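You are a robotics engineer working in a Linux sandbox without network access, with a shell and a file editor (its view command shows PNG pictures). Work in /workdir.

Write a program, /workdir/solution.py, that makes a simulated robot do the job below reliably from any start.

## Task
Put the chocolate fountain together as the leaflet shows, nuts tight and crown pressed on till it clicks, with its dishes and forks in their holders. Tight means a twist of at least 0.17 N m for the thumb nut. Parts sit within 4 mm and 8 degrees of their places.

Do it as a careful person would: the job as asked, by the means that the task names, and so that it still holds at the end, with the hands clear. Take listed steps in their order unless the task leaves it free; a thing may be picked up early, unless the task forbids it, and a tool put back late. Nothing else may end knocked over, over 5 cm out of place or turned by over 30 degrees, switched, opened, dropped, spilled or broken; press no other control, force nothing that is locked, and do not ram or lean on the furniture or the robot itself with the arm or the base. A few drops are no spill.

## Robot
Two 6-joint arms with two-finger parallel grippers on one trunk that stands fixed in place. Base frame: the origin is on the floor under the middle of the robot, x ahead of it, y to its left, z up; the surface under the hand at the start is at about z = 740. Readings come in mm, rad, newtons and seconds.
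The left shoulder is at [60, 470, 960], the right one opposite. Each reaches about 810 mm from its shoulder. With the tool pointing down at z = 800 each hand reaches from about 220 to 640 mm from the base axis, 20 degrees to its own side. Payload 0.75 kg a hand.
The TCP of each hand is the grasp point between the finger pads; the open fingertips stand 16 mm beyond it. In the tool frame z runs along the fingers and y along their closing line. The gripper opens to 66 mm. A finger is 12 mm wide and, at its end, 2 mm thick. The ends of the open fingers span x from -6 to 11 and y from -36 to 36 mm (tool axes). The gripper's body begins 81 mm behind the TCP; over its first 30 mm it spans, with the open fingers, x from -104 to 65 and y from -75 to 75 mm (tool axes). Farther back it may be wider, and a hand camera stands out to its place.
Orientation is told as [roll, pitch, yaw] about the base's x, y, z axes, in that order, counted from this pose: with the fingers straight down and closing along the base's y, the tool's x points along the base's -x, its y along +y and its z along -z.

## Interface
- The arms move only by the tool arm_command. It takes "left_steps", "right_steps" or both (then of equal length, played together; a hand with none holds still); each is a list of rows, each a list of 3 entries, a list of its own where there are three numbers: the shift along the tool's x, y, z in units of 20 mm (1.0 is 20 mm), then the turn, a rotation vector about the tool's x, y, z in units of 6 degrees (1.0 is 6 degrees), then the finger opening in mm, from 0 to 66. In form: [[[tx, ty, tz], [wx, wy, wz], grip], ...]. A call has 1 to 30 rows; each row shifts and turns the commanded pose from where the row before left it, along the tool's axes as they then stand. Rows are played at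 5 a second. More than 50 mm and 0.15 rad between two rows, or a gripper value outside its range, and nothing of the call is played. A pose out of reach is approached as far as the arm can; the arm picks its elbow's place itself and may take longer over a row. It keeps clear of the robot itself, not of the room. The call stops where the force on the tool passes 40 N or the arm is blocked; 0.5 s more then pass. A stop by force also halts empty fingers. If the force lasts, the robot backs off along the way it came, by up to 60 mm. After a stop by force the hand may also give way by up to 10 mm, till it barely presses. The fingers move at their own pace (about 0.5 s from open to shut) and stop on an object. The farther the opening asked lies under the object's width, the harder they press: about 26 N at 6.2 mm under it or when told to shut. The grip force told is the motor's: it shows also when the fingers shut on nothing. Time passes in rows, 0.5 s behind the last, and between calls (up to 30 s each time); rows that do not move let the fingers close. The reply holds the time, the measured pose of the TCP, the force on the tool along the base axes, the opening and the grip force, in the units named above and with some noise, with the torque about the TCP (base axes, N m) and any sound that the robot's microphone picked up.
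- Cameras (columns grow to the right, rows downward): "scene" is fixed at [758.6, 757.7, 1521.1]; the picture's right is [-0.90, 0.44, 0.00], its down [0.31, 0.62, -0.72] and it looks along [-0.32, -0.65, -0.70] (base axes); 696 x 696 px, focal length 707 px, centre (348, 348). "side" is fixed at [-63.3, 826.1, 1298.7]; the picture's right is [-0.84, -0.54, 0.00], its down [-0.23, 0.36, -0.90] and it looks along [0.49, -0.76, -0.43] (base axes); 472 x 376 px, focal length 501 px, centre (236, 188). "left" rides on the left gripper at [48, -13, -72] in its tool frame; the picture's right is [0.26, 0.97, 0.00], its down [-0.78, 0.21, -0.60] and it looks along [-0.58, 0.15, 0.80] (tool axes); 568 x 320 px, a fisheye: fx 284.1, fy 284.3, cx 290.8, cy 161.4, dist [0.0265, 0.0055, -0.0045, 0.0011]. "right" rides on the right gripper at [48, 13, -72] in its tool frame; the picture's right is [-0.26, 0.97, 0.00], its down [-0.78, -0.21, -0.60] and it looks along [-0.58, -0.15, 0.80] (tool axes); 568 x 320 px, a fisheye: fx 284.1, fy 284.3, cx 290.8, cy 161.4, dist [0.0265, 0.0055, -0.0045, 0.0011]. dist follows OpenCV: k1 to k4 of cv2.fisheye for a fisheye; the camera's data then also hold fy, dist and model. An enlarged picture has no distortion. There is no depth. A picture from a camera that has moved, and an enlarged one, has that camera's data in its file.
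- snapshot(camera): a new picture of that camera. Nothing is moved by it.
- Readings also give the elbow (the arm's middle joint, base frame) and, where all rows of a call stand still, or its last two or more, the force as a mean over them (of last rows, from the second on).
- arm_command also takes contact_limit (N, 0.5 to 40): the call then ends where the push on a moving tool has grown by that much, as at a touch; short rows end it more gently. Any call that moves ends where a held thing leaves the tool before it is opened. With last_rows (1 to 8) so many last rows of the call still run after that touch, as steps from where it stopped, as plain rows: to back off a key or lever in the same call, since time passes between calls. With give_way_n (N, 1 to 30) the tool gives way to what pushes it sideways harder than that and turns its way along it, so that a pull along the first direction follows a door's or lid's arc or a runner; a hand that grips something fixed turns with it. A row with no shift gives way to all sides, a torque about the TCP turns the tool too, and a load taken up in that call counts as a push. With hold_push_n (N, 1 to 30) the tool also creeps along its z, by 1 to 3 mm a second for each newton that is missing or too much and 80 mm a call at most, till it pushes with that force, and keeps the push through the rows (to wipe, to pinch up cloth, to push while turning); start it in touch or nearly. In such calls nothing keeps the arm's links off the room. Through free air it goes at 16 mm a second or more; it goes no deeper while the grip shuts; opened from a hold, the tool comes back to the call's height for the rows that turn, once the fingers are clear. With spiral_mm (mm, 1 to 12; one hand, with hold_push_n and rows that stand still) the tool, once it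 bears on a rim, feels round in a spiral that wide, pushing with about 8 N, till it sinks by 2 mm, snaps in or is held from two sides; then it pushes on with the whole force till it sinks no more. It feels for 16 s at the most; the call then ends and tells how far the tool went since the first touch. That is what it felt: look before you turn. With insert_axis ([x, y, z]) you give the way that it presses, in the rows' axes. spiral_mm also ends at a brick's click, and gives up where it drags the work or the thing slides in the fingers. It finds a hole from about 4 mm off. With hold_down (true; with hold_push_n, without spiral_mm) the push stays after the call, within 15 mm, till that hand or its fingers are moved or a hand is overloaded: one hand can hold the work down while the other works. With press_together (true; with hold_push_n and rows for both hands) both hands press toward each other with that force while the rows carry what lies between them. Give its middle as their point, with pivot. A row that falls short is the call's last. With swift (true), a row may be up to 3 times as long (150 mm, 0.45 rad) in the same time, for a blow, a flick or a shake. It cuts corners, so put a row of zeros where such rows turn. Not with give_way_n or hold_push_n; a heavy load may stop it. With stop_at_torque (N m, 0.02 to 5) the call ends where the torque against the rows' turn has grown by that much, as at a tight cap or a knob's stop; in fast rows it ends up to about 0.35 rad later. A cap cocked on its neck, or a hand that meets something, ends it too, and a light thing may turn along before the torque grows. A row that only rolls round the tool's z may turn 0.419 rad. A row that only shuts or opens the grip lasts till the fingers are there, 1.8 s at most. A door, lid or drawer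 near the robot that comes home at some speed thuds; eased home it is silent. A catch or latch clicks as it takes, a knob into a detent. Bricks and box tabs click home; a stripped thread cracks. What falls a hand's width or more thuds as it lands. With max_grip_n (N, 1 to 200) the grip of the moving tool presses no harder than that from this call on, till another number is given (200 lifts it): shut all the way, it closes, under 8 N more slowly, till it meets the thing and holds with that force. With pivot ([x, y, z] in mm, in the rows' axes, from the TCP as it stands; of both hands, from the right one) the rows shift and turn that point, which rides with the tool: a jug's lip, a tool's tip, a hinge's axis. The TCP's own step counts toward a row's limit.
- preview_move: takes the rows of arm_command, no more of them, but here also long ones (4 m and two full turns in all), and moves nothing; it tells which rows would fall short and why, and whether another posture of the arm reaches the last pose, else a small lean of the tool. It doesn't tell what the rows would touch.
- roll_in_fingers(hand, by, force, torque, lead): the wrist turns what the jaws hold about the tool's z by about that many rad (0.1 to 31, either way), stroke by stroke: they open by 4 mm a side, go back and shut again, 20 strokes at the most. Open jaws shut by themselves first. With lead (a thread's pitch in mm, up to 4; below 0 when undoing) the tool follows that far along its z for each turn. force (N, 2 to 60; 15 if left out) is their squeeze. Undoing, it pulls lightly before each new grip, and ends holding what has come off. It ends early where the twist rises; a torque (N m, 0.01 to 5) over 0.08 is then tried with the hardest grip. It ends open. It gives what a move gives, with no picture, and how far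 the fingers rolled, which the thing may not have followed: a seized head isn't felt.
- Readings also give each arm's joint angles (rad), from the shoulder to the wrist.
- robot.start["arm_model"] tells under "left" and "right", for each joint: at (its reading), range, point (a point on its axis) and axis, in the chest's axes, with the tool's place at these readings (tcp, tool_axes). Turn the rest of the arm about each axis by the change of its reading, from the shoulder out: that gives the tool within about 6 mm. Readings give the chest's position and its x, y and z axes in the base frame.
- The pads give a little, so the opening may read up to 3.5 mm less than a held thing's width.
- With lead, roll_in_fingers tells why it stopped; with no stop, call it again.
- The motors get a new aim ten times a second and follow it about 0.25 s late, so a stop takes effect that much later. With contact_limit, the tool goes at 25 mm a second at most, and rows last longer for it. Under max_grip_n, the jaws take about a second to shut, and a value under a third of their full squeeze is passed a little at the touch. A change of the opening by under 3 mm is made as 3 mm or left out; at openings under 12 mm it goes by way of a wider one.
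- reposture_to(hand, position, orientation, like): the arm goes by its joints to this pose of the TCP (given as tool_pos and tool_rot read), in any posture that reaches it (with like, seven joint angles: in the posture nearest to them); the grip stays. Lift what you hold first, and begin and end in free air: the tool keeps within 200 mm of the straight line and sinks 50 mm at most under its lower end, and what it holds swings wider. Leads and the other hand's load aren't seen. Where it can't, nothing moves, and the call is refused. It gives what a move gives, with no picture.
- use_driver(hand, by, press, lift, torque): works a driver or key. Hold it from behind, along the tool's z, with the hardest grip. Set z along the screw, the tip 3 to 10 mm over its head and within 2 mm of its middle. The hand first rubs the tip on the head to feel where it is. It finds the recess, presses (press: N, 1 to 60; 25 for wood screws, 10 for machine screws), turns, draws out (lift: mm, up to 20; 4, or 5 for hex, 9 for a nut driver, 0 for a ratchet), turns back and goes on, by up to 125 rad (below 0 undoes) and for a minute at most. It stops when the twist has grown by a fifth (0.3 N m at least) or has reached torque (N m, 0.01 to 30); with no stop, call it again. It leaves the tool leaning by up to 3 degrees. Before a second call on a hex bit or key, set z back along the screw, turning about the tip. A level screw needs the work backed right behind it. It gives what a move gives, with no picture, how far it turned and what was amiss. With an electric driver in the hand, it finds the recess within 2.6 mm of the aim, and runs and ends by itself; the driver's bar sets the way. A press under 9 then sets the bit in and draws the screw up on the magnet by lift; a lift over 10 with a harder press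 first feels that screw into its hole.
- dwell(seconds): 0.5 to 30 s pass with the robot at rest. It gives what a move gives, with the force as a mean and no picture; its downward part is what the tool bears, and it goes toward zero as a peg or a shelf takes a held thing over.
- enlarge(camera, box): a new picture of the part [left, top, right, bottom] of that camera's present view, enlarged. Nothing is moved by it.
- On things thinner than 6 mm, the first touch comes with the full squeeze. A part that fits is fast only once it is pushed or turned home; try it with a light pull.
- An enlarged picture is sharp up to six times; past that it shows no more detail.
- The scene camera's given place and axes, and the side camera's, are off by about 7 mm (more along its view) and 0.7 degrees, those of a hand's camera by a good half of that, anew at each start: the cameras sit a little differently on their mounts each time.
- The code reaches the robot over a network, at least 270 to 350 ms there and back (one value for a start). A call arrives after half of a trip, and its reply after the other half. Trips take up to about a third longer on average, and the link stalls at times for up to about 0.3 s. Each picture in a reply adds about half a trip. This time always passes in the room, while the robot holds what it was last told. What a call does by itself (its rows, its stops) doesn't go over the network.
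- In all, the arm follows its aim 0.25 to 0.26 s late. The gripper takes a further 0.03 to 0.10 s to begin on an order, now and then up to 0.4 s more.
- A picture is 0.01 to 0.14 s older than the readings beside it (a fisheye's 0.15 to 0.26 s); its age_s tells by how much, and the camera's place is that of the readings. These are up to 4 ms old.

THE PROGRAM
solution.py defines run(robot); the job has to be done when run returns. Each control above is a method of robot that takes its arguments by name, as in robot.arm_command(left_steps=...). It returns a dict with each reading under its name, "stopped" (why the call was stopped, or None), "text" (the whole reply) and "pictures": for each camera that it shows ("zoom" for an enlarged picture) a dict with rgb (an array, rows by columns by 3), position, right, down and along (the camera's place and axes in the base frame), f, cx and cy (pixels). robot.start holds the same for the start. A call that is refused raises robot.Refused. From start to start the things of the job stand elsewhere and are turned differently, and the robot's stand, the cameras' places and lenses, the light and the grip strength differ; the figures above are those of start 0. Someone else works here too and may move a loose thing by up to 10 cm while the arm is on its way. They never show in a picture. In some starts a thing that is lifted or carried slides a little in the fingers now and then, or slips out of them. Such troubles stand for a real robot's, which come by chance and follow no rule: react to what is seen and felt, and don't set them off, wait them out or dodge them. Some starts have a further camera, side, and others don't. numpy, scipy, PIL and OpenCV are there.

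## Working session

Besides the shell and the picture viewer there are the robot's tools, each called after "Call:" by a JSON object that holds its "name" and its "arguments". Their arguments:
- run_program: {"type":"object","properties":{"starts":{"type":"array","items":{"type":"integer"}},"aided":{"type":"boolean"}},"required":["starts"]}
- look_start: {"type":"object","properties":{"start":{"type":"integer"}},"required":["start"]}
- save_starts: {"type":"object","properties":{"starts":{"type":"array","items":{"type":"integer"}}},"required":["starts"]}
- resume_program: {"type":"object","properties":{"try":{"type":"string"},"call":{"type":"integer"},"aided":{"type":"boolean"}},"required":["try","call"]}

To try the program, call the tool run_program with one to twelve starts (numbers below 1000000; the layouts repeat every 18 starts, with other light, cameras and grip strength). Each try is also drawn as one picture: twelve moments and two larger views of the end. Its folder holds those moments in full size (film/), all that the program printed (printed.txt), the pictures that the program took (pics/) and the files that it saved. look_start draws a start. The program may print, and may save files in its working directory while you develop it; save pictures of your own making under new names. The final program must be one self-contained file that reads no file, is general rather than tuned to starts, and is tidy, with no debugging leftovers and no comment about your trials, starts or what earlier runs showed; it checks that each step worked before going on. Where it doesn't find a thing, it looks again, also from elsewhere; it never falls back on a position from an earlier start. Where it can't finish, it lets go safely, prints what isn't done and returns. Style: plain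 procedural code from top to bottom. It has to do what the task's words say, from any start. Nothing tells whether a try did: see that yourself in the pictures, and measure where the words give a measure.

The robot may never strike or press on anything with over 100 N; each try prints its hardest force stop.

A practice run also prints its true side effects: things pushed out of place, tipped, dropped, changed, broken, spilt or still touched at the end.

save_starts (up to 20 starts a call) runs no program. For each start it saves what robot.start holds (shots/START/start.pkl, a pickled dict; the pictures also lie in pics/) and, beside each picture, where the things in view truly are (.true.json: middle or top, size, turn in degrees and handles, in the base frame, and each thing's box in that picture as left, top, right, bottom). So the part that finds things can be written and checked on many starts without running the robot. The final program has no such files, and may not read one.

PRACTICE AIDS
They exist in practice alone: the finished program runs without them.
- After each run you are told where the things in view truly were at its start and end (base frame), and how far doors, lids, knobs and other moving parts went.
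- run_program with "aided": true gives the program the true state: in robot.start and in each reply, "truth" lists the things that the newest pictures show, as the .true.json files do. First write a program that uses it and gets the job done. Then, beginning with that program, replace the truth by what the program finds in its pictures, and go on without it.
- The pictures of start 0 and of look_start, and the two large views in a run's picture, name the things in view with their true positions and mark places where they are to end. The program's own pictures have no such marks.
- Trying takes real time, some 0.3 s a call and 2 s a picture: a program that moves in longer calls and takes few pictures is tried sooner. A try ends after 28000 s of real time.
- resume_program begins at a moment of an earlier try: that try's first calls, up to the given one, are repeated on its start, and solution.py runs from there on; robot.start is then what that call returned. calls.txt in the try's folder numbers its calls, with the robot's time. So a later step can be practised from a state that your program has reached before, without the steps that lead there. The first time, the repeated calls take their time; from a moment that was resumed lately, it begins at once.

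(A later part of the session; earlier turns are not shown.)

```bash
cd /workdir && cat src/40_arms.py src/45_room.py src/50_moves.py
```

```text
# ---------------------------------------------------------------- the arms' geometry

HANDS = ("left", "right")
OTHER = {"left": "right", "right": "left"}
SIDE = {"left": 1, "right": -1}
SHOULDER = {hand: np.array([60.0, 470 * SIDE[hand], 960]) for hand in HANDS}
UPPER_ARM, FOREARM, HAND_LENGTH, KINK = 305.9, 300.1, 199.45, 0.196
JOINT_RANGE = np.array([[-1.6, -1.7, 0.55, -2.85, 0.28, -2.85], [1.6, 1.15, 2.85, 2.85, 2.05, 2.85]])
WEIGHT_BORNE = np.array([[8, 8, 0, 0, 0, 0], [7, 7, 7, 0, 0, 0], [10] * 6])
ERROR_SPREAD = np.array([12, 12, 5, 0.005, 0.005, 0.02] + [0.005, 0.006, 0.006, 0.035, 0.035, 0.035]
                        + [0.0007, 0.001, 0.008, 0.008] + [0.4, 0.4, 0.4, 0.008, 0.008, 0.008])

arms = {}


def links(hand, q):
    """Points on the six joints' axes, those axes, and the tool's pose."""
    waist = turn(EZ * q[0])
    fore = waist @ turn(EY * (q[1] + q[2]))
    rolled = fore @ turn(EZ * q[3])
    R = rolled @ turn(EY * q[4]) @ turn(EZ * q[5])
    elbow = SHOULDER[hand] + waist @ turn(EY * (q[1] + KINK))[:, 2] * UPPER_ARM
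    wrist = elbow + fore[:, 2] * FOREARM
    return (np.array([SHOULDER[hand], SHOULDER[hand], elbow, wrist, wrist, wrist]),
            np.array([EZ, waist[:, 1], waist[:, 1], fore[:, 2], rolled[:, 1], R[:, 2]]), frame(wrist + R[:, 2] * HAND_LENGTH, R))


def joint_rates(hand, q, about):
    """Shift of a point on the hand and the hand's turn per radian of each joint: 6 x 6."""
    points, axes, _ = links(hand, q)
    return np.vstack([np.cross(axes, about - points).T, axes.T])


def wrist_angles(q, R):
    W = (turn(EZ * q[0]) @ turn(EY * (q[1] + q[2]))).T @ R
    return np.array([np.arctan2(W[1, 2], W[0, 2]), np.arccos(np.clip(W[2, 2], -1, 1)), np.arctan2(W[2, 1], -W[2, 0])])


def motor_angles(hand, M):
    """The joint angles for a tool pose as the motors read it; out of reach the arm is stretched toward it."""
    w = M[:3, 3] - M[:3, 2] * HAND_LENGTH - SHOULDER[hand]
    d, slope = norm(w), np.arctan2(np.hypot(w[0], w[1]), w[2])
    upper = slope - np.arccos(np.clip((UPPER_ARM ** 2 + d * d - FOREARM ** 2) / (2 * UPPER_ARM * d), -1, 1))
    fore = slope + np.arccos(np.clip((FOREARM ** 2 + d * d - UPPER_ARM ** 2) / (2 * FOREARM * d), -1, 1))
    q = np.array([np.arctan2(w[1], w[0]), upper - KINK, fore - upper + KINK])
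    return np.append(q, wrist_angles(q, M[:3, :3]))


def within_range(q):
    return np.min(np.minimum(q - JOINT_RANGE[0], JOINT_RANGE[1] - q))


def gravity_torques(hand, q):
    """Roughly what the weights of the upper arm, the forearm and the hand put on each joint, in N m."""
    points, axes, M = links(hand, q)
    d = np.array([(points[1] + points[2]) / 2, (points[2] + points[3]) / 2, carry(M, (-12, 0, -115))])[:, None] - points
    return (WEIGHT_BORNE * (axes[:, 1] * d[..., 0] - axes[:, 0] * d[..., 1])).sum(0) / 1000


def joint_errors(hand, q):
    """How the joints' offsets and their sag under weight add to what the motors read: 6 x 10."""
    return np.hstack([np.eye(6), np.diag(gravity_torques(hand, q))[:, 1:5]])


def stand_of(hand):
    arm = arms[hand]
    return nudged(arm["stand"], arm["errors"][:6], np.zeros(3))


def true_angles(hand, q):
    return q + joint_errors(hand, q) @ arms[hand]["errors"][6:16]


def true_pose(hand, q):
    """Where the tool truly is, in the fountain's frame, when the motors read q."""
    return stand_of(hand) @ links(hand, true_angles(hand, q))[2]


def angles_for(hand, M):
    """What the motors must read for the tool to be at a pose in the fountain's frame."""
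    true = motor_angles(hand, inverse(stand_of(hand)) @ M)
    q = 2 * true - true_angles(hand, true)
    return q + true - true_angles(hand, q)


def tool_pose(hand):
    return true_pose(hand, arms[hand]["q"])


def mount_of(hand):
    arm = arms[hand]
    return nudged(arm["mount"], arm["errors"][16:], TIP)


def learn_errors(hand, q, camera, about, cov):
    """Take into the arm's errors that its camera was found at a pose, within cov of a shift and a turn about a point."""
    arm = arms[hand]
    stand, tool = stand_of(hand), true_pose(hand, q)
    expected = tool @ mount_of(hand)
    move = camera @ inverse(expected)
    miss = np.append(carry(move, about) - about, turn_of(move[:3, :3]))

    def rigid(R, centre):
        return np.block([[R, np.cross(R.T, about - centre).T], [np.zeros((3, 3)), R]])

    joints = np.kron(np.eye(2), stand[:3, :3]) @ joint_rates(hand, true_angles(hand, q), carry(inverse(stand), about))
    H = np.hstack([rigid(np.eye(3), np.zeros(3)), joints @ joint_errors(hand, q), rigid(tool[:3, :3], carry(tool, TIP))])
    play = joints * [0.0005, 0.001, 0.001, 0.003, 0.003, 0.003]
    S = H @ arm["cov"] @ H.T + cov + play @ play.T
    gain = arm["cov"] @ H.T @ np.linalg.inv(S)
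    arm["errors"] = arm["errors"] + gain @ miss
    arm["cov"] = arm["cov"] - gain @ S @ gain.T


# ---------------------------------------------------------------- room to move in

things, last_seen = [], {}
room = {"name": "room", "pose": np.eye(4)}
ROBOT_BODY = np.array([block(0, 0, 850, -40, 0, (216, 900))] + [block(135, 0, 870, *SHOULDER[hand][:2]) for hand in HANDS])


def surface_points(pieces, step=9):
    points = []
    for corners in pieces:
        for a, b, c in corners[ConvexHull(corners).simplices]:
            n = int(max(norm(b - a), norm(c - a), norm(c - b)) / step * 2) + 1
            points += [a + (b - a) * i / n + (c - a) * j / n for i in range(n + 1) for j in range(n + 1 - i)]
    points = np.vstack(list(pieces) + [points])
    return np.vstack(list(pieces) + [points[np.unique(np.round(points / step), axis=0, return_index=True)[1]]])


FINGER_POINTS = surface_points(finger_pieces(1e-3), 6)
BODY_POINTS = {hand: surface_points(body_pieces(hand), 13) for hand in HANDS}


def hand_points(hand, opening):
    return np.vstack([FINGER_POINTS + np.sign(FINGER_POINTS[:, 1:2]) * EY * opening / 2, BODY_POINTS[hand]])


def thing_points(thing):
    """Points on the outside of a thing, in its own frame."""
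    a = np.arange(20)[:, None] * np.pi / 10
    around = np.hstack([np.cos(a), np.sin(a)])
    return np.vstack([np.column_stack([around * r + np.sign(around) * (hx, hy) + (x, y), z + 0 * a])
                      for x, y, hx, hy, r, _, z0, z1, _ in SHAPES[thing["name"]]["bulk"]
                      for z in np.linspace(z0, z1, int((z1 - z0) / 25) + 2)])


def is_tipped(thing):
    return lean_of(thing["pose"]) > (12 if thing["name"] in SLENDER else 4) * RAD


def bulk_of(thing, pose=None):
    """The blocks that a thing fills; for a tipped thing one box round it."""
    pose = thing["pose"] if pose is None else pose
    if is_tipped(dict(thing, pose=pose)):
        along = upright((0, 0, 0), np.arctan2(pose[1, 2], pose[0, 2]))
        P = carry(inverse(along) @ pose, thing_points(thing))
        low, high = P.min(0), P.max(0)
        return np.array([(*block(0, low[2], high[2], *carry(along, (low + high) / 2)[:2], (high - low)[:2] / 2)[:8], yaw_of(along))])
    bulk = SHAPES[thing["name"]]["bulk"].copy()
    middles = carry(pose, np.column_stack([bulk[:, :2], bulk[:, 7]]))
    bulk[:, :2], bulk[:, 8] = middles[:, :2], yaw_of(pose)
    bulk[:, 6:8] += middles[:, 2:] - bulk[:, 7:8]
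    return bulk


def arm_line(hand, q):
    """Points along the upper arm and the forearm."""
    points = carry(stand_of(hand), links(hand, q)[0][1:4])
    return np.vstack([np.linspace(points[0], points[1], 6)[2:], np.linspace(points[1], points[2], 9)[1:]])


def obstacles(hand, skip=(), other_arm=True):
    """The blocks that a hand has to keep clear of."""
    platform = (*block(0, -100, 85, *carry(stand_of(hand), -40 * EX)[:2], (200, 900))[:8], yaw_of(stand_of(hand)))
    blocks = [[platform]] + [bulk_of(t) for t in [room] + things if not any(t is s for s in list(skip) + [arms[hand]["holds"]])]
    if other_arm:
        other = OTHER[hand]
        balls = [(p, 55) for p in arm_line(other, arms[other]["q"])]
        balls += [(carry(tool_pose(other), p), r) for p, r in (((0, 0, -25), 55), ((0, -40, -96), 55), ((0, 40, -96), 55),
                                                               ((-85, 0, -118), 50), ((50, 0, -82), 30), ((-10, 0, -160), 55))]
        blocks.append([block(r, p[2] - r, p[2] + r, *p[:2]) for p, r in balls])
    return np.vstack(blocks)


def distances(P, blocks):
    """From each point to each block; below zero inside."""
    x, y, hx, hy, r, hollow, z0, z1, yaw = blocks.T
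    dx, dy, z = P[:, :1] - x, P[:, 1:2] - y, P[:, 2:]
    u, v = np.abs(dx * np.cos(yaw) + dy * np.sin(yaw)) - hx, np.abs(dy * np.cos(yaw) - dx * np.sin(yaw)) - hy
    d = np.hypot(np.maximum(u, 0), np.maximum(v, 0)) + np.minimum(np.maximum(u, v), 0)
    side, up = np.maximum(d - r, hollow - d), np.maximum(z - z1, z0 - z)
    return np.hypot(np.maximum(side, 0), np.maximum(up, 0)) + np.minimum(np.maximum(side, up), 0)


def gap(P, blocks, most=60):
    """The least distance between some points and some blocks, up to most."""
    middle = (P.min(0) + P.max(0)) / 2
    near = distances(middle[None], blocks)[0] < norm(P - middle, axis=1).max() + most
    return min(most, distances(P, blocks[near]).min()) if near.any() else most


def clearance(hand, q, points, blocks):
    """How far the arm, with some points that ride on its tool, is from the blocks and from where the robot guards its body."""
    return min(gap(carry(true_pose(hand, q), points), blocks), gap(arm_line(hand, q), blocks, 100) - 40,
               gap(carry(links(hand, q)[2], points), ROBOT_BODY) - 3)


def leg(hand, a, b, level):
    """Joint angles from a to b: straight through the joints, or so that a held thing only turns about the vertical."""
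    count = int(np.max(np.abs(b - a) * [20, 20, 15, 8, 9, 8])) + 1
    path = np.linspace(a, b, count + 1)
    if not level:
        return path[1:]
    A, B = links(hand, a)[2], links(hand, b)[2]
    heading = yaw_of(B @ inverse(A))
    for angle in (heading, heading - np.sign(heading) * 2 * np.pi):
        count = max(count, int(abs(angle) * 9) + 1)
        path, tipped = np.linspace(a, b, count + 1), turned(B, -EZ * angle)
        for q, t in zip(path, np.linspace(0, 1, count + 1)):
            q[3:] = wrist_angles(q, turn(EZ * angle * t) @ blend(A, tipped, t)[:3, :3])
        if path[:, 4].min() > 0.2 and np.abs(path[:, 3:]).max() < 2.95 and np.abs(np.diff(path, axis=0)).max() < 0.5:
            return path[1:]
    return None


def drawn_back(hand, q, up, back):
    """The same attitude with the wrist raised and drawn toward the shoulder."""
    M = links(hand, q)[2]
    wrist = M[:3, 3] - M[:3, 2] * HAND_LENGTH - SHOULDER[hand]
    height = min(wrist[2] + up, 400)
    out = np.clip(norm(wrist[:2]) - back, 200, np.sqrt(580 ** 2 - height ** 2))
    return motor_angles(hand, shifted(M, np.append(unit(wrist[:2]) * out, height) - wrist))


def route(hand, start, goal, points, blocks, load):
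    """A path of joint angles that keeps clear of the blocks, or None. A load, given by its middle, stays low and over the table."""
    ends = [(true_pose(hand, q)[:3, 3], clearance(hand, q, points, blocks) - 3) for q in (start, goal)]
    known = {}

    def free(q):
        p = true_pose(hand, q)[:3, 3]
        return clearance(hand, q, points, blocks) > min([28] + [space + 0.15 * norm(p - end) for end, space in ends])

    def clear_leg(a, b):
        key = a.tobytes() + b.tobytes()
        if key not in known:
            path = leg(hand, a, b, load is not None)
            known[key] = path if path is not None and all(free(q) for q in path[::-1]) else None
        return known[key]

    def ways_out(q):
        detours = [drawn_back(hand, q, up, back) for up in (0, 40, 80, 150, 260) for back in (0, 60, 120, 200) if up or back]
        return [q] + [d for d in detours if within_range(d) > -0.05]

    def risk(q):
        x, y, z = carry(true_pose(hand, q), load)
        return z / 150 + (max(MAT_EDGE + 45 - x, 0) + max(abs(y) - 440, 0)) / 20

    def cost(stops):
        length = sum(norm((b - a) * [2, 2, 1.5, 0.5, 0.7, 0.4]) for a, b in zip(stops, stops[1:]))
        return length + (0 if load is None else risk(stops[1]) + risk(stops[2]))

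    for stops in sorted(([start, a, b, goal] for a, b in itertools.product(ways_out(start), ways_out(goal))), key=cost):
        legs = [(a, b) for a, b in zip(stops, stops[1:]) if a is not b]
        if all(clear_leg(*pair) is not None for pair in legs[:1] + legs[:0:-1]):
            return np.vstack([clear_leg(*pair) for pair in legs])
    return None


# ---------------------------------------------------------------- moving

class Trouble(Exception):
    """A step did not work out."""


link = {"heard": ""}
PARKED = {hand: np.array([waist, -0.45, 1.85, 0, 1.5, 0]) for hand, waist in (("left", 0.25), ("right", -0.05))}


def read(reply):
    for hand, arm in arms.items():
        roll, pitch, yaw = reply[hand + "_tool_rot"]
        arm["q"] = motor_angles(hand, frame(reply[hand + "_tool_pos"], turn(EZ * yaw) @ turn(EY * pitch) @ turn(EX * roll) @ DOWN))
        arm["width"] = reply[hand + "_width"]
        if arm["holds"] is not None:
            arm["holds"]["pose"] = tool_pose(hand) @ arm["holds"]["in hand"]
    link["reply"] = reply
    link["heard"] += str(reply.get("heard", ""))
    return reply


def reposture(hand, q):
    """Go by the joints to an aim that is then known exactly."""
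    M = links(hand, q)[2]
    angles = Rotation.from_matrix(M[:3, :3] @ DOWN).as_euler("xyz")
    read(link["robot"].reposture_to(hand=hand, position=M[:3, 3].tolist(), orientation=angles.tolist()))
    arms[hand]["aim"] = q


def forget(thing):
    """Strike a thing off, to be looked for anew, first where it was last."""
    things[:] = [t for t in things if t is not thing]
    last_seen[thing["name"]] = carry(thing["pose"], SHAPES[thing["name"]]["middle"])


def lose(hand):
    forget(arms[hand]["holds"])
    arms[hand]["holds"] = None


def send(hand, aims, grip=None):
    """Play a row for each aim, given as motor angles; rows that are too long are split."""
    arm = arms[hand]
    grip = float(arm["grip"] if grip is None else np.clip(grip, 0, 66))
    rows, here = [], links(hand, arm["aim"])[2]
    for q in aims:
        goal, start = links(hand, q)[2], here
        step = inverse(start) @ goal
        count = int(max(norm(step[:3, 3]) / 49, norm(turn_of(step[:3, :3])) / 0.147)) + 1
        for k in range(count):
            there = blend(start, goal, (k + 1) / count)
            step, here = inverse(here) @ there, there
            rows.append([(step[:3, 3] / 20).tolist(), (turn_of(step[:3, :3]) / (6 * RAD)).tolist(), grip])
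    arm["aim"], arm["grip"] = np.array(aims[-1]), grip
    for k in range(0, len(rows), 30):
        reply = read(link["robot"].arm_command(**{hand + "_steps": rows[k:k + 30]}))
        if reply["stopped"] or "out of reach" in reply["text"]:
            arm["aim"] = arm["q"] + lag(hand, arm["q"], 0)
            if "left the tool" in reply["text"] and arm["holds"] is not None:
                lose(hand)
            raise Trouble("the %s arm was %s" % (hand, reply["stopped"] or "out of reach"))


def lag(hand, q, way):
    """How far the aim must lead each joint against sag and friction when it turns one way (1), the other (-1) or rests."""
    arm = arms[hand]
    load = np.ones(6)
    load[1] = 0.1 + 0.9 * gravity_torques(hand, q)[1] / 8
    return (arm["sag"] + way * arm["rub"]) * load


def follow(hand, path, grip=None, free=True, rest=True):
    """Make the joints pass through a path and rest at its end. A free move also teaches their sag and friction."""
    arm = arms[hand]
    ways = np.clip(np.diff(np.vstack([arm["q"], path]), axis=0) / [0.0006, 0.0012, 0.0015, 0.002, 0.002, 0.002], -1, 1)
    aims = [q + lag(hand, q, way) for q, way in zip(path, ways)]
    send(hand, aims + [aims[-1], path[-1] + lag(hand, path[-1], 0)] * rest, grip)
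    miss = np.clip(path[-1] - arm["q"], -0.012, 0.012)
    if free:
        moving = np.abs(ways[-1]) > 0.99
        arm["sag"] += miss * np.where(moving, 0.4, [0.4, 0, 0.3, 0.4, 0.4, 0.4])
        arm["rub"][1:3] = np.maximum(arm["rub"] + 0.4 * miss * ways[-1] * moving, 0.003)[1:3]


def miss_of(hand, M, point):
    """How far a point that rides on the tool is from where it would be with the tool at M, and by what angle."""
    here = tool_pose(hand)
    return carry(here, point) - carry(M, point), norm(turn_of(here[:3, :3] @ M[:3, :3].T))


def settle(hand, M, slack=0.7, point=TIP, tries=5):
    """Correct the arm's trailing until the tool is at a pose."""
    q = angles_for(hand, M)
    for _ in range(tries):
        off, angle = miss_of(hand, M, point)
        if norm(off * [1, 1, 0.6]) < slack and angle < slack * 0.6 * RAD:
            break
        follow(hand, [q])


def straight(hand, M, step=12.0, start=None):
    """The joint angles along a straight line of the tool, slowing at its end."""
    start = tool_pose(hand) if start is None else start
    count = int(max(norm(M[:3, 3] - start[:3, 3]), 200 * norm(turn_of(M[:3, :3] @ start[:3, :3].T))) / step) + 1
    return [angles_for(hand, blend(start, M, t)) for t in list((np.arange(count) + 0.7) / count) + [1]]


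def glide(hand, M, step=12.0, grip=None, free=True):
    follow(hand, straight(hand, M, step), grip, free)


def riding_points(hand, opening=None):
    arm = arms[hand]
    points = hand_points(hand, arm["width"] if opening is None else opening)
    return points if arm["holds"] is None else np.vstack([points, carry(arm["holds"]["in hand"], thing_points(arm["holds"]))])


def travel(hand, q, grip=None):
    """Go to some joint angles on a free route, with a held thing kept level and the other arm out of the way."""
    arm = arms[hand]
    if q is not PARKED[hand]:
        park(OTHER[hand])
    points, blocks = riding_points(hand, max(arm["width"], grip or 0)), obstacles(hand)
    load = None if arm["holds"] is None else carry(arm["holds"]["in hand"], SHAPES[arm["holds"]["name"]]["middle"])
    path = route(hand, arm["q"], q, points, blocks, load) if clearance(hand, q, points, blocks) > 0 else None
    if path is None:
        raise Trouble("there is no free way for the %s arm" % hand)
    path = np.vstack([arm["q"], path])
    eased = [0.7 * path[0] + 0.3 * path[1]] + list(path[1:-1]) + [0.3 * path[-2] + 0.7 * path[-1], 0.07 * path[-2] + 0.93 * path[-1], q]
    follow(hand, eased, grip)
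    if norm(miss_of(hand, true_pose(hand, q), TIP)[0]) > 20:
        raise Trouble("the %s arm did not get to its goal" % hand)


def park(hand):
    if norm(arms[hand]["q"] - PARKED[hand]) > 0.2:
        travel(hand, PARKED[hand])
        reposture(hand, arms[hand]["aim"])


def grip_at(hand, opening):
    """Move only the fingers; gives the width at which they come to rest."""
    send(hand, [arms[hand]["aim"]], opening)
    return arms[hand]["width"]
```

```bash
cd /workdir && cat src/60_seeing.py src/65_finding.py
```

```text
# ---------------------------------------------------------------- looking

cameras = {}
BODY_SHAPES = {hand: make_shape((-15, 0, -125), 130, hulls=[hull(p) for p in body_pieces(hand)]) for hand in HANDS}
LINK_SHAPE = make_shape((0, 0, 150), 200, cones=lathe([(0, -40), (42, -40), (42, 330), (0, 330)]))


def arm_screens(hand, own):
    """The parts of an arm that may be in the way of a camera; for its own camera only the fingers."""
    tool, wide = tool_pose(hand), np.array([1.04, 1.01, 1.0])
    pieces = [hull(np.vstack([p * wide + d for d in np.vstack([np.eye(3), -np.eye(3)]) * (0.5 if own else 2)]))
              for p in finger_pieces(arms[hand]["width"])]
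    screens = [(make_shape((0, 0, -35), 100, hulls=pieces), tool)]
    if not own:
        points = carry(stand_of(hand), links(hand, arms[hand]["q"])[0][1:4])
        screens += [(LINK_SHAPE, frame(a, turn(swing(EZ, b - a)))) for a, b in zip(points, points[1:])]
        screens.append((BODY_SHAPES[hand], tool))
    return screens


def thing_screens(*skip):
    return [(SHAPES[t["name"]], t["pose"]) for t in things if not any(t is s for s in skip)]


def lens_of(name):
    """A camera's whole view as it stands now, without a new picture."""
    pose = tool_pose(name) @ mount_of(name) if name in HANDS else cameras[name]["pose"]
    return dict(cameras[name], pose=pose, name=name, screens=[s for hand in HANDS for s in arm_screens(hand, hand == name)])


def look(name, points=None):
    """A new picture of a camera, enlarged to hold some points; None if they are out of its view."""
    lens = lens_of(name)
    if points is None:
        picture = link["robot"].snapshot(camera=name)["pictures"][name]
    else:
        size = np.array(lens["rgb"].shape[1::-1])
        ahead = unit(points - lens["pose"][:3, 3]) @ lens["pose"][:3, 2] > 0.55
        uv = project(lens, points[ahead])
        if not in_picture(lens, uv).any():
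            return None
        low, high = np.clip(uv.min(0) - 6, 0, size), np.clip(uv.max(0) + 6, 0, size)
        box = np.round(np.append(low, high)).astype(int).tolist()
        picture = link["robot"].enlarge(camera=name, box=box)["pictures"]["zoom"]
    return dict(make_view(picture), pose=lens["pose"], name=name, screens=lens["screens"])


def around(p, r):
    return np.asarray(p, float) + r * np.vstack([np.eye(3), -np.eye(3), unit(np.array(np.meshgrid(*[(-1, 1)] * 3)).reshape(3, -1).T)])


def extent(thing, margin, pose=None):
    P = carry(thing["pose"] if pose is None else pose, thing_points(thing))
    return np.vstack([P + d for d in around((0, 0, 0), margin)[:6]])


def fixed_parts(skip=None):
    return [(SHAPES[t["name"]], t["pose"]) for t in things if t.get("landmark") and t is not skip]


def loose_screens():
    return [(SHAPES[t["name"]], t["pose"]) for t in things if not t.get("landmark")]


def find_camera(view, doubt):
    """Correct a view's pose from the fountain's fixed parts in it; doubt (mm) is how far off they may appear."""
    eye, axes, parts = view["pose"][:3, 3], view["pose"][:3, :3], fixed_parts()
    far = norm(eye - SHAPES["base"]["middle"])
    starts = [np.eye(4)]
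    if doubt > 4:
        step = max(doubt / 12, 2) / far
        moves = move_grid(*[(as_turn(axes[:, k]), doubt / far, step) for k in (0, 1)], (as_turn(axes[:, 2]), doubt / 400, 1.5 * RAD))
        scores = vote(view, *parts[0], moves, eye, step * far, loose_screens())
        starts = [nudged(np.eye(4), move, eye) for move in best_moves(moves, scores, 3, 8, far)]
    reaches = [r for r in (8, 6, 4, 3, 2, 1.2, 0.8) if r <= max(doubt, 2)]
    fits = [fit(parts, start, [view], [doubt] * 3 + [doubt / 300] * 3, reaches=reaches, screens=loose_screens(), prior=np.eye(4)) for start in starts]
    best = max(fits, key=lambda f: f["found"])
    if best["found"] < 0.4 or best["count"] < 40:
        return None
    view["pose"] = inverse(best["pose"]) @ view["pose"]
    view["screens"] = [(shape, inverse(best["pose"]) @ pose) for shape, pose in view["screens"]]
    return best


def calibrate_mount(hand):
    """Find where a hand's camera sits from the outlines of the open fingers."""
    arm, shape = arms[hand], fingers_shape(arms[hand]["width"])
    view = dict(look(hand, carry(tool_pose(hand), around((3, 0, 0), 50))), pose=arm["mount"], screens=[])
    fine, tried = move_grid(*[(as_shift(e), 3, 1.5) for e in np.eye(3)]), []
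    for coarse in move_grid(*[(as_shift(e), 12, 6) for e in np.eye(3)]):
        scores = vote(view, shape, frame(coarse[:3]), fine, TIP, 1.5)
        tried.append((scores.max(), coarse[:3] + fine[scores.argmax(), :3]))
    fits = [fit([(shape, np.eye(4))], frame(shift), [view], [5] * 3 + [0.6 * RAD] * 3, about=arm["mount"][:3, 3],
                reaches=(2, 1.5, 1, 0.6, 0.4, 0.3), prior=np.eye(4)) for _, shift in sorted(tried, key=lambda t: -t[0])[:4]]
    best = max(fits, key=lambda f: f["found"])
    if best["found"] > 0.75:
        arm["mount"] = inverse(best["pose"]) @ arm["mount"]
    return best["found"] > 0.75


def red_spot(view):
    """The middle of the motor housing, taken as the largest red patch."""
    rgb = cv2.GaussianBlur(view["rgb"], (0, 0), 1.5).astype(float)
    red = (rgb[..., 0] > 1.7 * rgb[..., 1:].max(2)) & (rgb[..., 0] > 45)
    count, _, stats, middles = cv2.connectedComponentsWithStats(red.astype(np.uint8))
    if count < 2:
        return None
    k = 1 + stats[1:, 4].argmax()
    p = at_height(view, middles[k], 52)
    return p if stats[k, 4] > 8000 * px_per_mm(view, p) ** 2 else None


def move_origin(M):
    """Make the pose M the origin of the frame that everything is told in."""
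    for hand, arm in arms.items():
        arm["stand"] = inverse(M) @ stand_of(hand)
        arm["errors"][:6] = 0
    for item in [room, *cameras.values()] + [t for t in things if t["name"] != "base" and not t.get("done")]:
        item["pose"] = inverse(M) @ item["pose"]


def search_base(view, p):
    """The likeliest pose of the fountain's base near a point."""
    moves, tried = move_grid((as_shift(EX), 32, 4), (as_shift(EY), 32, 4), (as_turn(EZ), 3 * RAD, 1.5 * RAD)), []
    for yaw in np.arange(-42, 43, 7) * RAD:
        pose = upright(p * [1, 1, 0], yaw)
        scores = vote(view, SHAPES["base"], pose, moves, p, 4, [(SHAPES[t["name"]], pose @ t["pose"]) for t in things if t.get("done")])
        tried.append((scores.max(), nudged(pose, moves[scores.argmax()], p)))
    return max(tried, key=lambda t: t[0])[1]


def find_base(name):
    """Put the origin under the fountain's base, as one camera shows it."""
    p = red_spot(look(name))
    view = None if p is None else look(name, around(p, 230))
    if view is not None:
        move_origin(search_base(view, p))
        room["pose"] = np.eye(4)
    return view is not None


def tints(view):
    """Redness, blueness and lightness of each pixel, on a log scale."""
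    red, green, blue = np.moveaxis(np.log(cv2.GaussianBlur(view["rgb"], (0, 0), 1.0) + np.float32(4)), 2, 0)
    return np.dstack([red - green, blue - green, green])


def note_mat(view):
    """Keep the mat's colour as a camera shows it round the base."""
    P = move_grid((EX, 170, 10), (EY, 260, 10))
    uv = project(view, P[~hidden_in(view, P, view["screens"] + fixed_parts())])
    cameras[view["name"]].setdefault("mat", np.median(pixels(tints(view), uv[in_picture(view, uv)]), axis=0))


def calibrate_fixed(name):
    view = look(name, np.vstack([extent(t, 25) for t in things if t.get("landmark")]))
    if view is not None and find_camera(view, 35):
        cameras[name].update(pose=view["pose"], known=True)
        note_mat(view)


def calibrate_hand(hand, doubt):
    """Learn the arm's errors from a look at the fountain's fixed parts; gives the view if that worked."""
    view = look(hand, np.vstack([extent(t, 0) for t in things if t.get("landmark")]))
    best = None if view is None else find_camera(view, doubt)
    if best:
        learn_errors(hand, arms[hand]["q"], view["pose"], SHAPES["base"]["middle"], 0.5 * best["cov"])
        note_mat(view)
    return view if best else None


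def gaze(hand, at, heading, tilt, far, roll=0.0):
    """The joint angles that put a point into the free upper part of the hand camera's picture."""
    R = tool_axes(heading, tilt) @ turn(EZ * roll)
    mount = arms[hand]["mount"]
    return angles_for(hand, frame(at - R @ (mount[:3, 3] + far * unit(mount[:3, 2] - 0.33 * mount[:3, 1])), R))


def hand_over(p, least):
    """Bring the nearer hand's camera over a point, some distance away at least; gives that hand."""
    hand = "left" if carry(inverse(stand_of("left")), p)[1] > 0 else "right"
    out, blocks = p - carry(stand_of(hand), SHOULDER[hand]), obstacles(hand, other_arm=False)
    for far, more in itertools.product(range(least, 520, 50), (0, 15)):
        q = gaze(hand, p, np.arctan2(out[1], out[0]), (np.clip(norm(out[:2]) / 7 - 60, -15, 30) + more) * RAD, far)
        if within_range(q) > -0.05 and clearance(hand, q, hand_points(hand, 66), blocks) > 25:
            travel(hand, q, 66)
            return hand
    raise Trouble("no hand can look at a place")


def views_of(points, hands=()):
    """Pictures of some points from the fixed cameras and from some hands."""
    views = [look(name, points) for name in cameras if cameras[name].get("known") or name in hands]
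    return [view for view in views if view is not None]


def follow_base():
    """Keep the origin under the fountain's base, which may have been pushed."""
    base = named("base")[0]
    views = views_of(extent(base, 30))
    for attempt in range(3):
        near = np.zeros(3) if attempt < 2 else red_spot(look(views[0]["name"]))
        start = np.eye(4) if attempt == 0 or near is None else search_base(views[0], near)
        screens = [(SHAPES[t["name"]], start @ t["pose"] if t.get("done") else t["pose"]) for t in things if t is not base]
        best = fit([(SHAPES["base"], np.eye(4))], start, views, [3, 3, 0.01, 1e-4, 1e-4, 2 * RAD], reaches=(6, 4, 3, 2, 1.2, 0.8), screens=screens)
        say("BASE %.2f" % best["found"], best["count"], ptxt(best["pose"]))
        if best["found"] > 0.4:
            return move_origin(best["pose"])
    raise Trouble("the fountain's base is not to be seen")


def get_bearings(robot):
    """Find the fountain's base, and from it the true poses of the cameras and the hands."""
    link["robot"] = robot
    to_mat = frame((0, 0, -740 - MAT_THICKNESS))
    for hand in HANDS:
        arms[hand] = {"stand": to_mat, "errors": np.zeros(len(ERROR_SPREAD)), "cov": np.diag(ERROR_SPREAD ** 2), "grip": 66.0, "holds": None,
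                      "sag": np.array([0, -0.026, -0.012, 0, 0, 0]), "rub": np.array([0.003, 0.021, 0.011, 0.003, 0.003, 0.003])}
    read(robot.start)
    for name, picture in robot.start["pictures"].items():
        cameras[name] = make_view(picture)
        cameras[name]["pose"] = to_mat @ cameras[name]["pose"]
        if name in HANDS:
            arms[name]["mount"] = inverse(tool_pose(name)) @ cameras[name]["pose"]
    for hand in HANDS:
        reposture(hand, PARKED[hand])
    fixed = [name for name in cameras if name not in HANDS]
    if not any(find_base(name) for name in fixed):
        raise Trouble("the fountain's base is not to be seen")
    things.extend({"name": name, "pose": frame(p), "landmark": True} for name, p in (("base", (0, 0, 0)), ("rack", RACK)))
    things.extend({"name": "fork" if hole in RACK_HOLES else "auger", "pose": frame(RACK + (*hole, 0))} for hole in RACK_HOLES + [AUGER_HOLE])
    for name in fixed:
        calibrate_fixed(name)
    for hand in HANDS:
        side, doubt, mounted = SIDE[hand], 40, False
        for heading, tilt, far, roll in ((-25, 20, 400, 0), (-75, 10, 360, 0), (-40, 35, 380, 70), (-60, 32, 370, -50)):
            travel(hand, gaze(hand, np.array([0, 30.0 * side, 30]), side * heading * RAD, tilt * RAD, far, side * roll * RAD), 66)
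            mounted = mounted or calibrate_mount(hand)
            if mounted and calibrate_hand(hand, doubt):
                doubt = 15
        if doubt > 15:
            raise Trouble("the %s hand's camera does not find the base" % hand)
    park("right")


# ---------------------------------------------------------------- finding the loose things

LOOSE = {"bowl": 1, "tower": 1, "large tier": 1, "medium tier": 1, "small tier": 1, "dish": 2, "crown": 1, "nut": 2}


def named(name):
    return [t for t in things if t["name"] == name]


def empty_holes(name, mover=None):
    """The upright poses of an auger or a fork in those holes that hold no other one."""
    rack = named("rack")[0]["pose"]
    holes = [carry(rack, (*p, 0)) for p in (RACK_HOLES if name == "fork" else [AUGER_HOLE])] + [(*p, TRAY_TOP) for p in SOCKETS if name == "fork"]
    return [frame(p) for p in holes[::-1] if all(norm(t["pose"][:3, 3] - p) > 15 for t in named(name) if t is not mover)]


def across(far):
    return [(as_shift(EX), far), (as_shift(EY), far)]


def seek(views, thing, pose, axes, spread, grain=2.0, about=None, tries=3, shape=None):
    """Search some views for a thing near a pose, along some moves given with their extents, and fit it."""
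    shape, screens = shape or SHAPES[thing["name"]], thing_screens(thing)
    about = carry(pose, shape["middle"]) if about is None else about
    small = [(move, far if move[:3].any() else min(far, 9 * RAD)) for move, far in axes]
    fine = move_grid(*[(move, far, grain / (1 if move[:3].any() else shape["size"])) for move, far in small])
    coarse = move_grid(*[(move, far - near, 16 * RAD) for (move, far), (_, near) in zip(axes, small)])
    scores = np.concatenate([sum(vote(view, shape, nudged(pose, c, about), fine, about, grain, screens) for view in views) for c in coarse])
    moves = best_moves((coarse[:, None] + fine).reshape(-1, 6), scores, tries, 1.9 * grain, shape["size"])
    finest = max([0.5] + [1.2 / px_per_mm(view, about) for view in views])
    fits = [fit([(shape, np.eye(4))], start, views, spread, about=carry(start @ inverse(pose), about), screens=screens, prior=start,
                reaches=np.geomspace(1.5 * grain, finest, 5)) for start in [nudged(pose, move, about) for move in moves] or [pose]]
    return max(fits, key=lambda f: f["found"])


def standing_spread(name):
    return [4, 4, 1.5, 0.6 * RAD, 0.6 * RAD, 4 * RAD if name in TWOFOLD else 1e-4]


def best_yaw(view, thing, pose):
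    """Turn a thing so that its holes, flange or flight meet the picture's edges."""
    shape = SHAPES[thing["name"]]
    marks = dict(shape, rings=shape["rings"][-2:], sides=shape["sides"][:0])
    moves = move_grid((as_shift(EX), 1, 1), (as_shift(EY), 1, 1))
    turns = [turned(pose, EZ * yaw) for yaw in np.arange(90) * (2 if thing["name"] in TWOFOLD else 4) * RAD]
    return max(turns, key=lambda M: vote(view, marks, M, moves, M[:3, 3], 1.5, thing_screens(thing), 90).max())


def is_free(name, p):
    """Whether a thing could stand at a point, on the mat or the table beside it."""
    blocks = np.vstack([bulk_of(t) for t in things])
    blocks[:, 5] = -1e4
    return -250 < p[0] < 174 and abs(p[1]) < 495 and distances(np.array([[p[0], p[1], 3]]), blocks).min() > SHAPES[name]["bulk"][0, 4] - 6


def upright_fits(view, name, centre, radius):
    """Fits of an upright thing at its likeliest places within a radius of a point."""
    shape, screens, places = dict(SHAPES[name], lines=[]), thing_screens(), []
    tile = np.clip(0.08 * norm(view["pose"][:3, 3] - centre), 16, 48) // 4 * 4
    moves = move_grid(*[(*axis, 4) for axis in across(tile)])
    for offset in move_grid((EX, radius - tile, 2 * tile), (EY, radius - tile, 2 * tile)):
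        pose = frame((centre + offset) * [1, 1, 0])
        if -245 - tile < pose[0, 3] < 170 + tile and in_picture(view, project(view, carry(pose, shape["middle"])), -20):
            scores = vote(view, shape, pose, moves, pose[:3, 3], 4, screens, 120)
            places += [(scores[k], pose[:3, 3] + moves[k, :3]) for k in scores.argsort()[-4:]]
    kept, thing = [], {"name": name}
    for _, p in sorted(places, key=lambda place: -place[0]):
        if len(kept) < 3 + LOOSE[name] and all(norm(p - other) > 14 for other in kept) and is_free(name, p):
            kept.append(p)
    fits = [seek([view], thing, frame(p), across(6), standing_spread(name), tries=2, shape=shape) for p in kept]
    if name in TWOFOLD:
        fits = [seek([view], thing, best_yaw(view, thing, f["pose"]), across(2), standing_spread(name), tries=1)
                for f in sorted(fits, key=lambda f: -f["found"])[:2]]
    return fits


def grey_patches(view, skip=None):
    """Masks of the dark grey patches that are about as large as a nut and no part of a known thing."""
    red, blue, light = np.moveaxis(tints(view) - cameras[view["name"]]["mat"], 2, 0)
    grey = ((red > 0.12) & (blue > -0.13) & (light < -0.15) | (light < -1.15)).astype(np.uint8)
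    rows, cols = np.nonzero(grey[::3, ::3])
    behind = at_height(view, 3 * np.column_stack([cols, rows]) + 1, -MAT_THICKNESS)
    own = np.zeros_like(grey[::3, ::3])
    own[rows, cols] = (behind[:, 0] > -256) & ~hidden_in(view, behind, view["screens"] + thing_screens(skip))
    grey *= np.kron(own, np.ones((3, 3), np.uint8))[:len(grey), :len(grey[0])]
    size = 2 * int(2.5 * px_per_mm(view, at_height(view, np.array(grey.shape[::-1]) / 2, 0))) + 1
    grey = cv2.morphologyEx(grey, cv2.MORPH_OPEN, cv2.getStructuringElement(cv2.MORPH_ELLIPSE, (size, size)))
    count, labels, stats, middles = cv2.connectedComponentsWithStats(grey)
    return [labels == k for k in range(1, count) if 150 < stats[k, 4] / px_per_mm(view, at_height(view, middles[k], 0)) ** 2 < 1300]


def overlap(view, patch, points):
    """How well the outline round some points covers a patch, from 0 to 1."""
    inside = cv2.fillConvexPoly(np.zeros(patch.shape, np.uint8), cv2.convexHull(np.round(project(view, points)).astype(np.int32)), 1) > 0
    return np.sum(inside & patch) / np.sum(inside | patch)


def nut_fit(view, nut, patch):
    """The best fit of a nut to a patch: flat, leaning on the mat's edge, or standing on its rim."""
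    uv = np.mean(np.nonzero(patch), axis=1)[::-1]
    x, middle = at_height(view, uv, 3)[0], SHAPES["nut"]["middle"]
    floors = [z for z, possible in ((0, x > MAT_EDGE - 8), (-MAT_THICKNESS, x < MAT_EDGE)) if possible]
    ways = [(np.eye(3), z + 7, 1) for z in floors]
    ways += [(turn(EZ * yaw) @ turn(EY * 90 * RAD), z + 12.2, 10) for z in floors for yaw in np.arange(0, 180, 22.5) * RAD]
    ways += [(turn(-EY * lean * RAD), 1, 10) for lean in (25, 40, 55) if abs(x - MAT_EDGE + 9) < 12]
    fits = [seek([view], nut, frame(at_height(view, uv, z) - R @ middle, R), across(2),
                 [4, 4, 2] + [doubt * RAD] * 3, tries=1) for R, z, doubt in ways]
    for f in fits:
        f["found"] = np.sqrt(f["found"] * overlap(view, patch, carry(f["pose"], thing_points(nut))))
    return max(fits, key=lambda f: f["found"] + 0.04 * (lean_of(f["pose"]) < 10 * RAD))


def missing():
    return [name for name, count in LOOSE.items() if len(named(name)) < count]


def spot(view, centre, radius, least=0.66):
    """Add to the things those missing ones that a view shows clearly near a point."""
    for name in missing():
        if name == "nut":
            fits = [nut_fit(view, {"name": name}, patch) for patch in grey_patches(view)]
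        else:
            fits = upright_fits(view, name, centre, radius)
        for best in sorted(fits, key=lambda f: -f["found"]):
            thing = {"name": name, "pose": best["pose"]}
            shown = in_picture(view, project(view, extent(thing, 0))).mean() > 0.7 and best["count"] > 14
            if name in missing() and best["found"] > least and shown and is_free(name, carry(best["pose"], SHAPES[name]["middle"])):
                things.append(thing)


def vantages():
    """Views of the mat's parts with their middles and radii: from the fixed cameras, then from free hands."""
    corners = np.array([(a, b, 0) for a in (-1, 1) for b in (-1, 1)])
    for name in cameras:
        for x, y, radius in ((-40, 320, 215), (-40, -320, 215), (-150, 0, 170)) if cameras[name].get("known") else ():
            centre = np.array([x, y, 0.0])
            yield look(name, np.vstack([centre + radius * corners + EZ * z for z in (0, 60)])), centre, radius
    for x, y in ((-160, 70), (-150, 330), (40, 350)):
        for hand in HANDS:
            centre = np.array([x, y * SIDE[hand], 0.0])
            yield look(hand_over(centre, 370), around(centre, 170)), centre, 220


def survey(name=None):
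    """Look about until all loose things are known."""
    seen = []
    for vantage in vantages() if missing() else ():
        if vantage[0] is not None:
            seen.append(vantage)
            spot(*vantage)
        if not missing():
            return
    for vantage in seen:
        spot(*vantage, 0.55)
```

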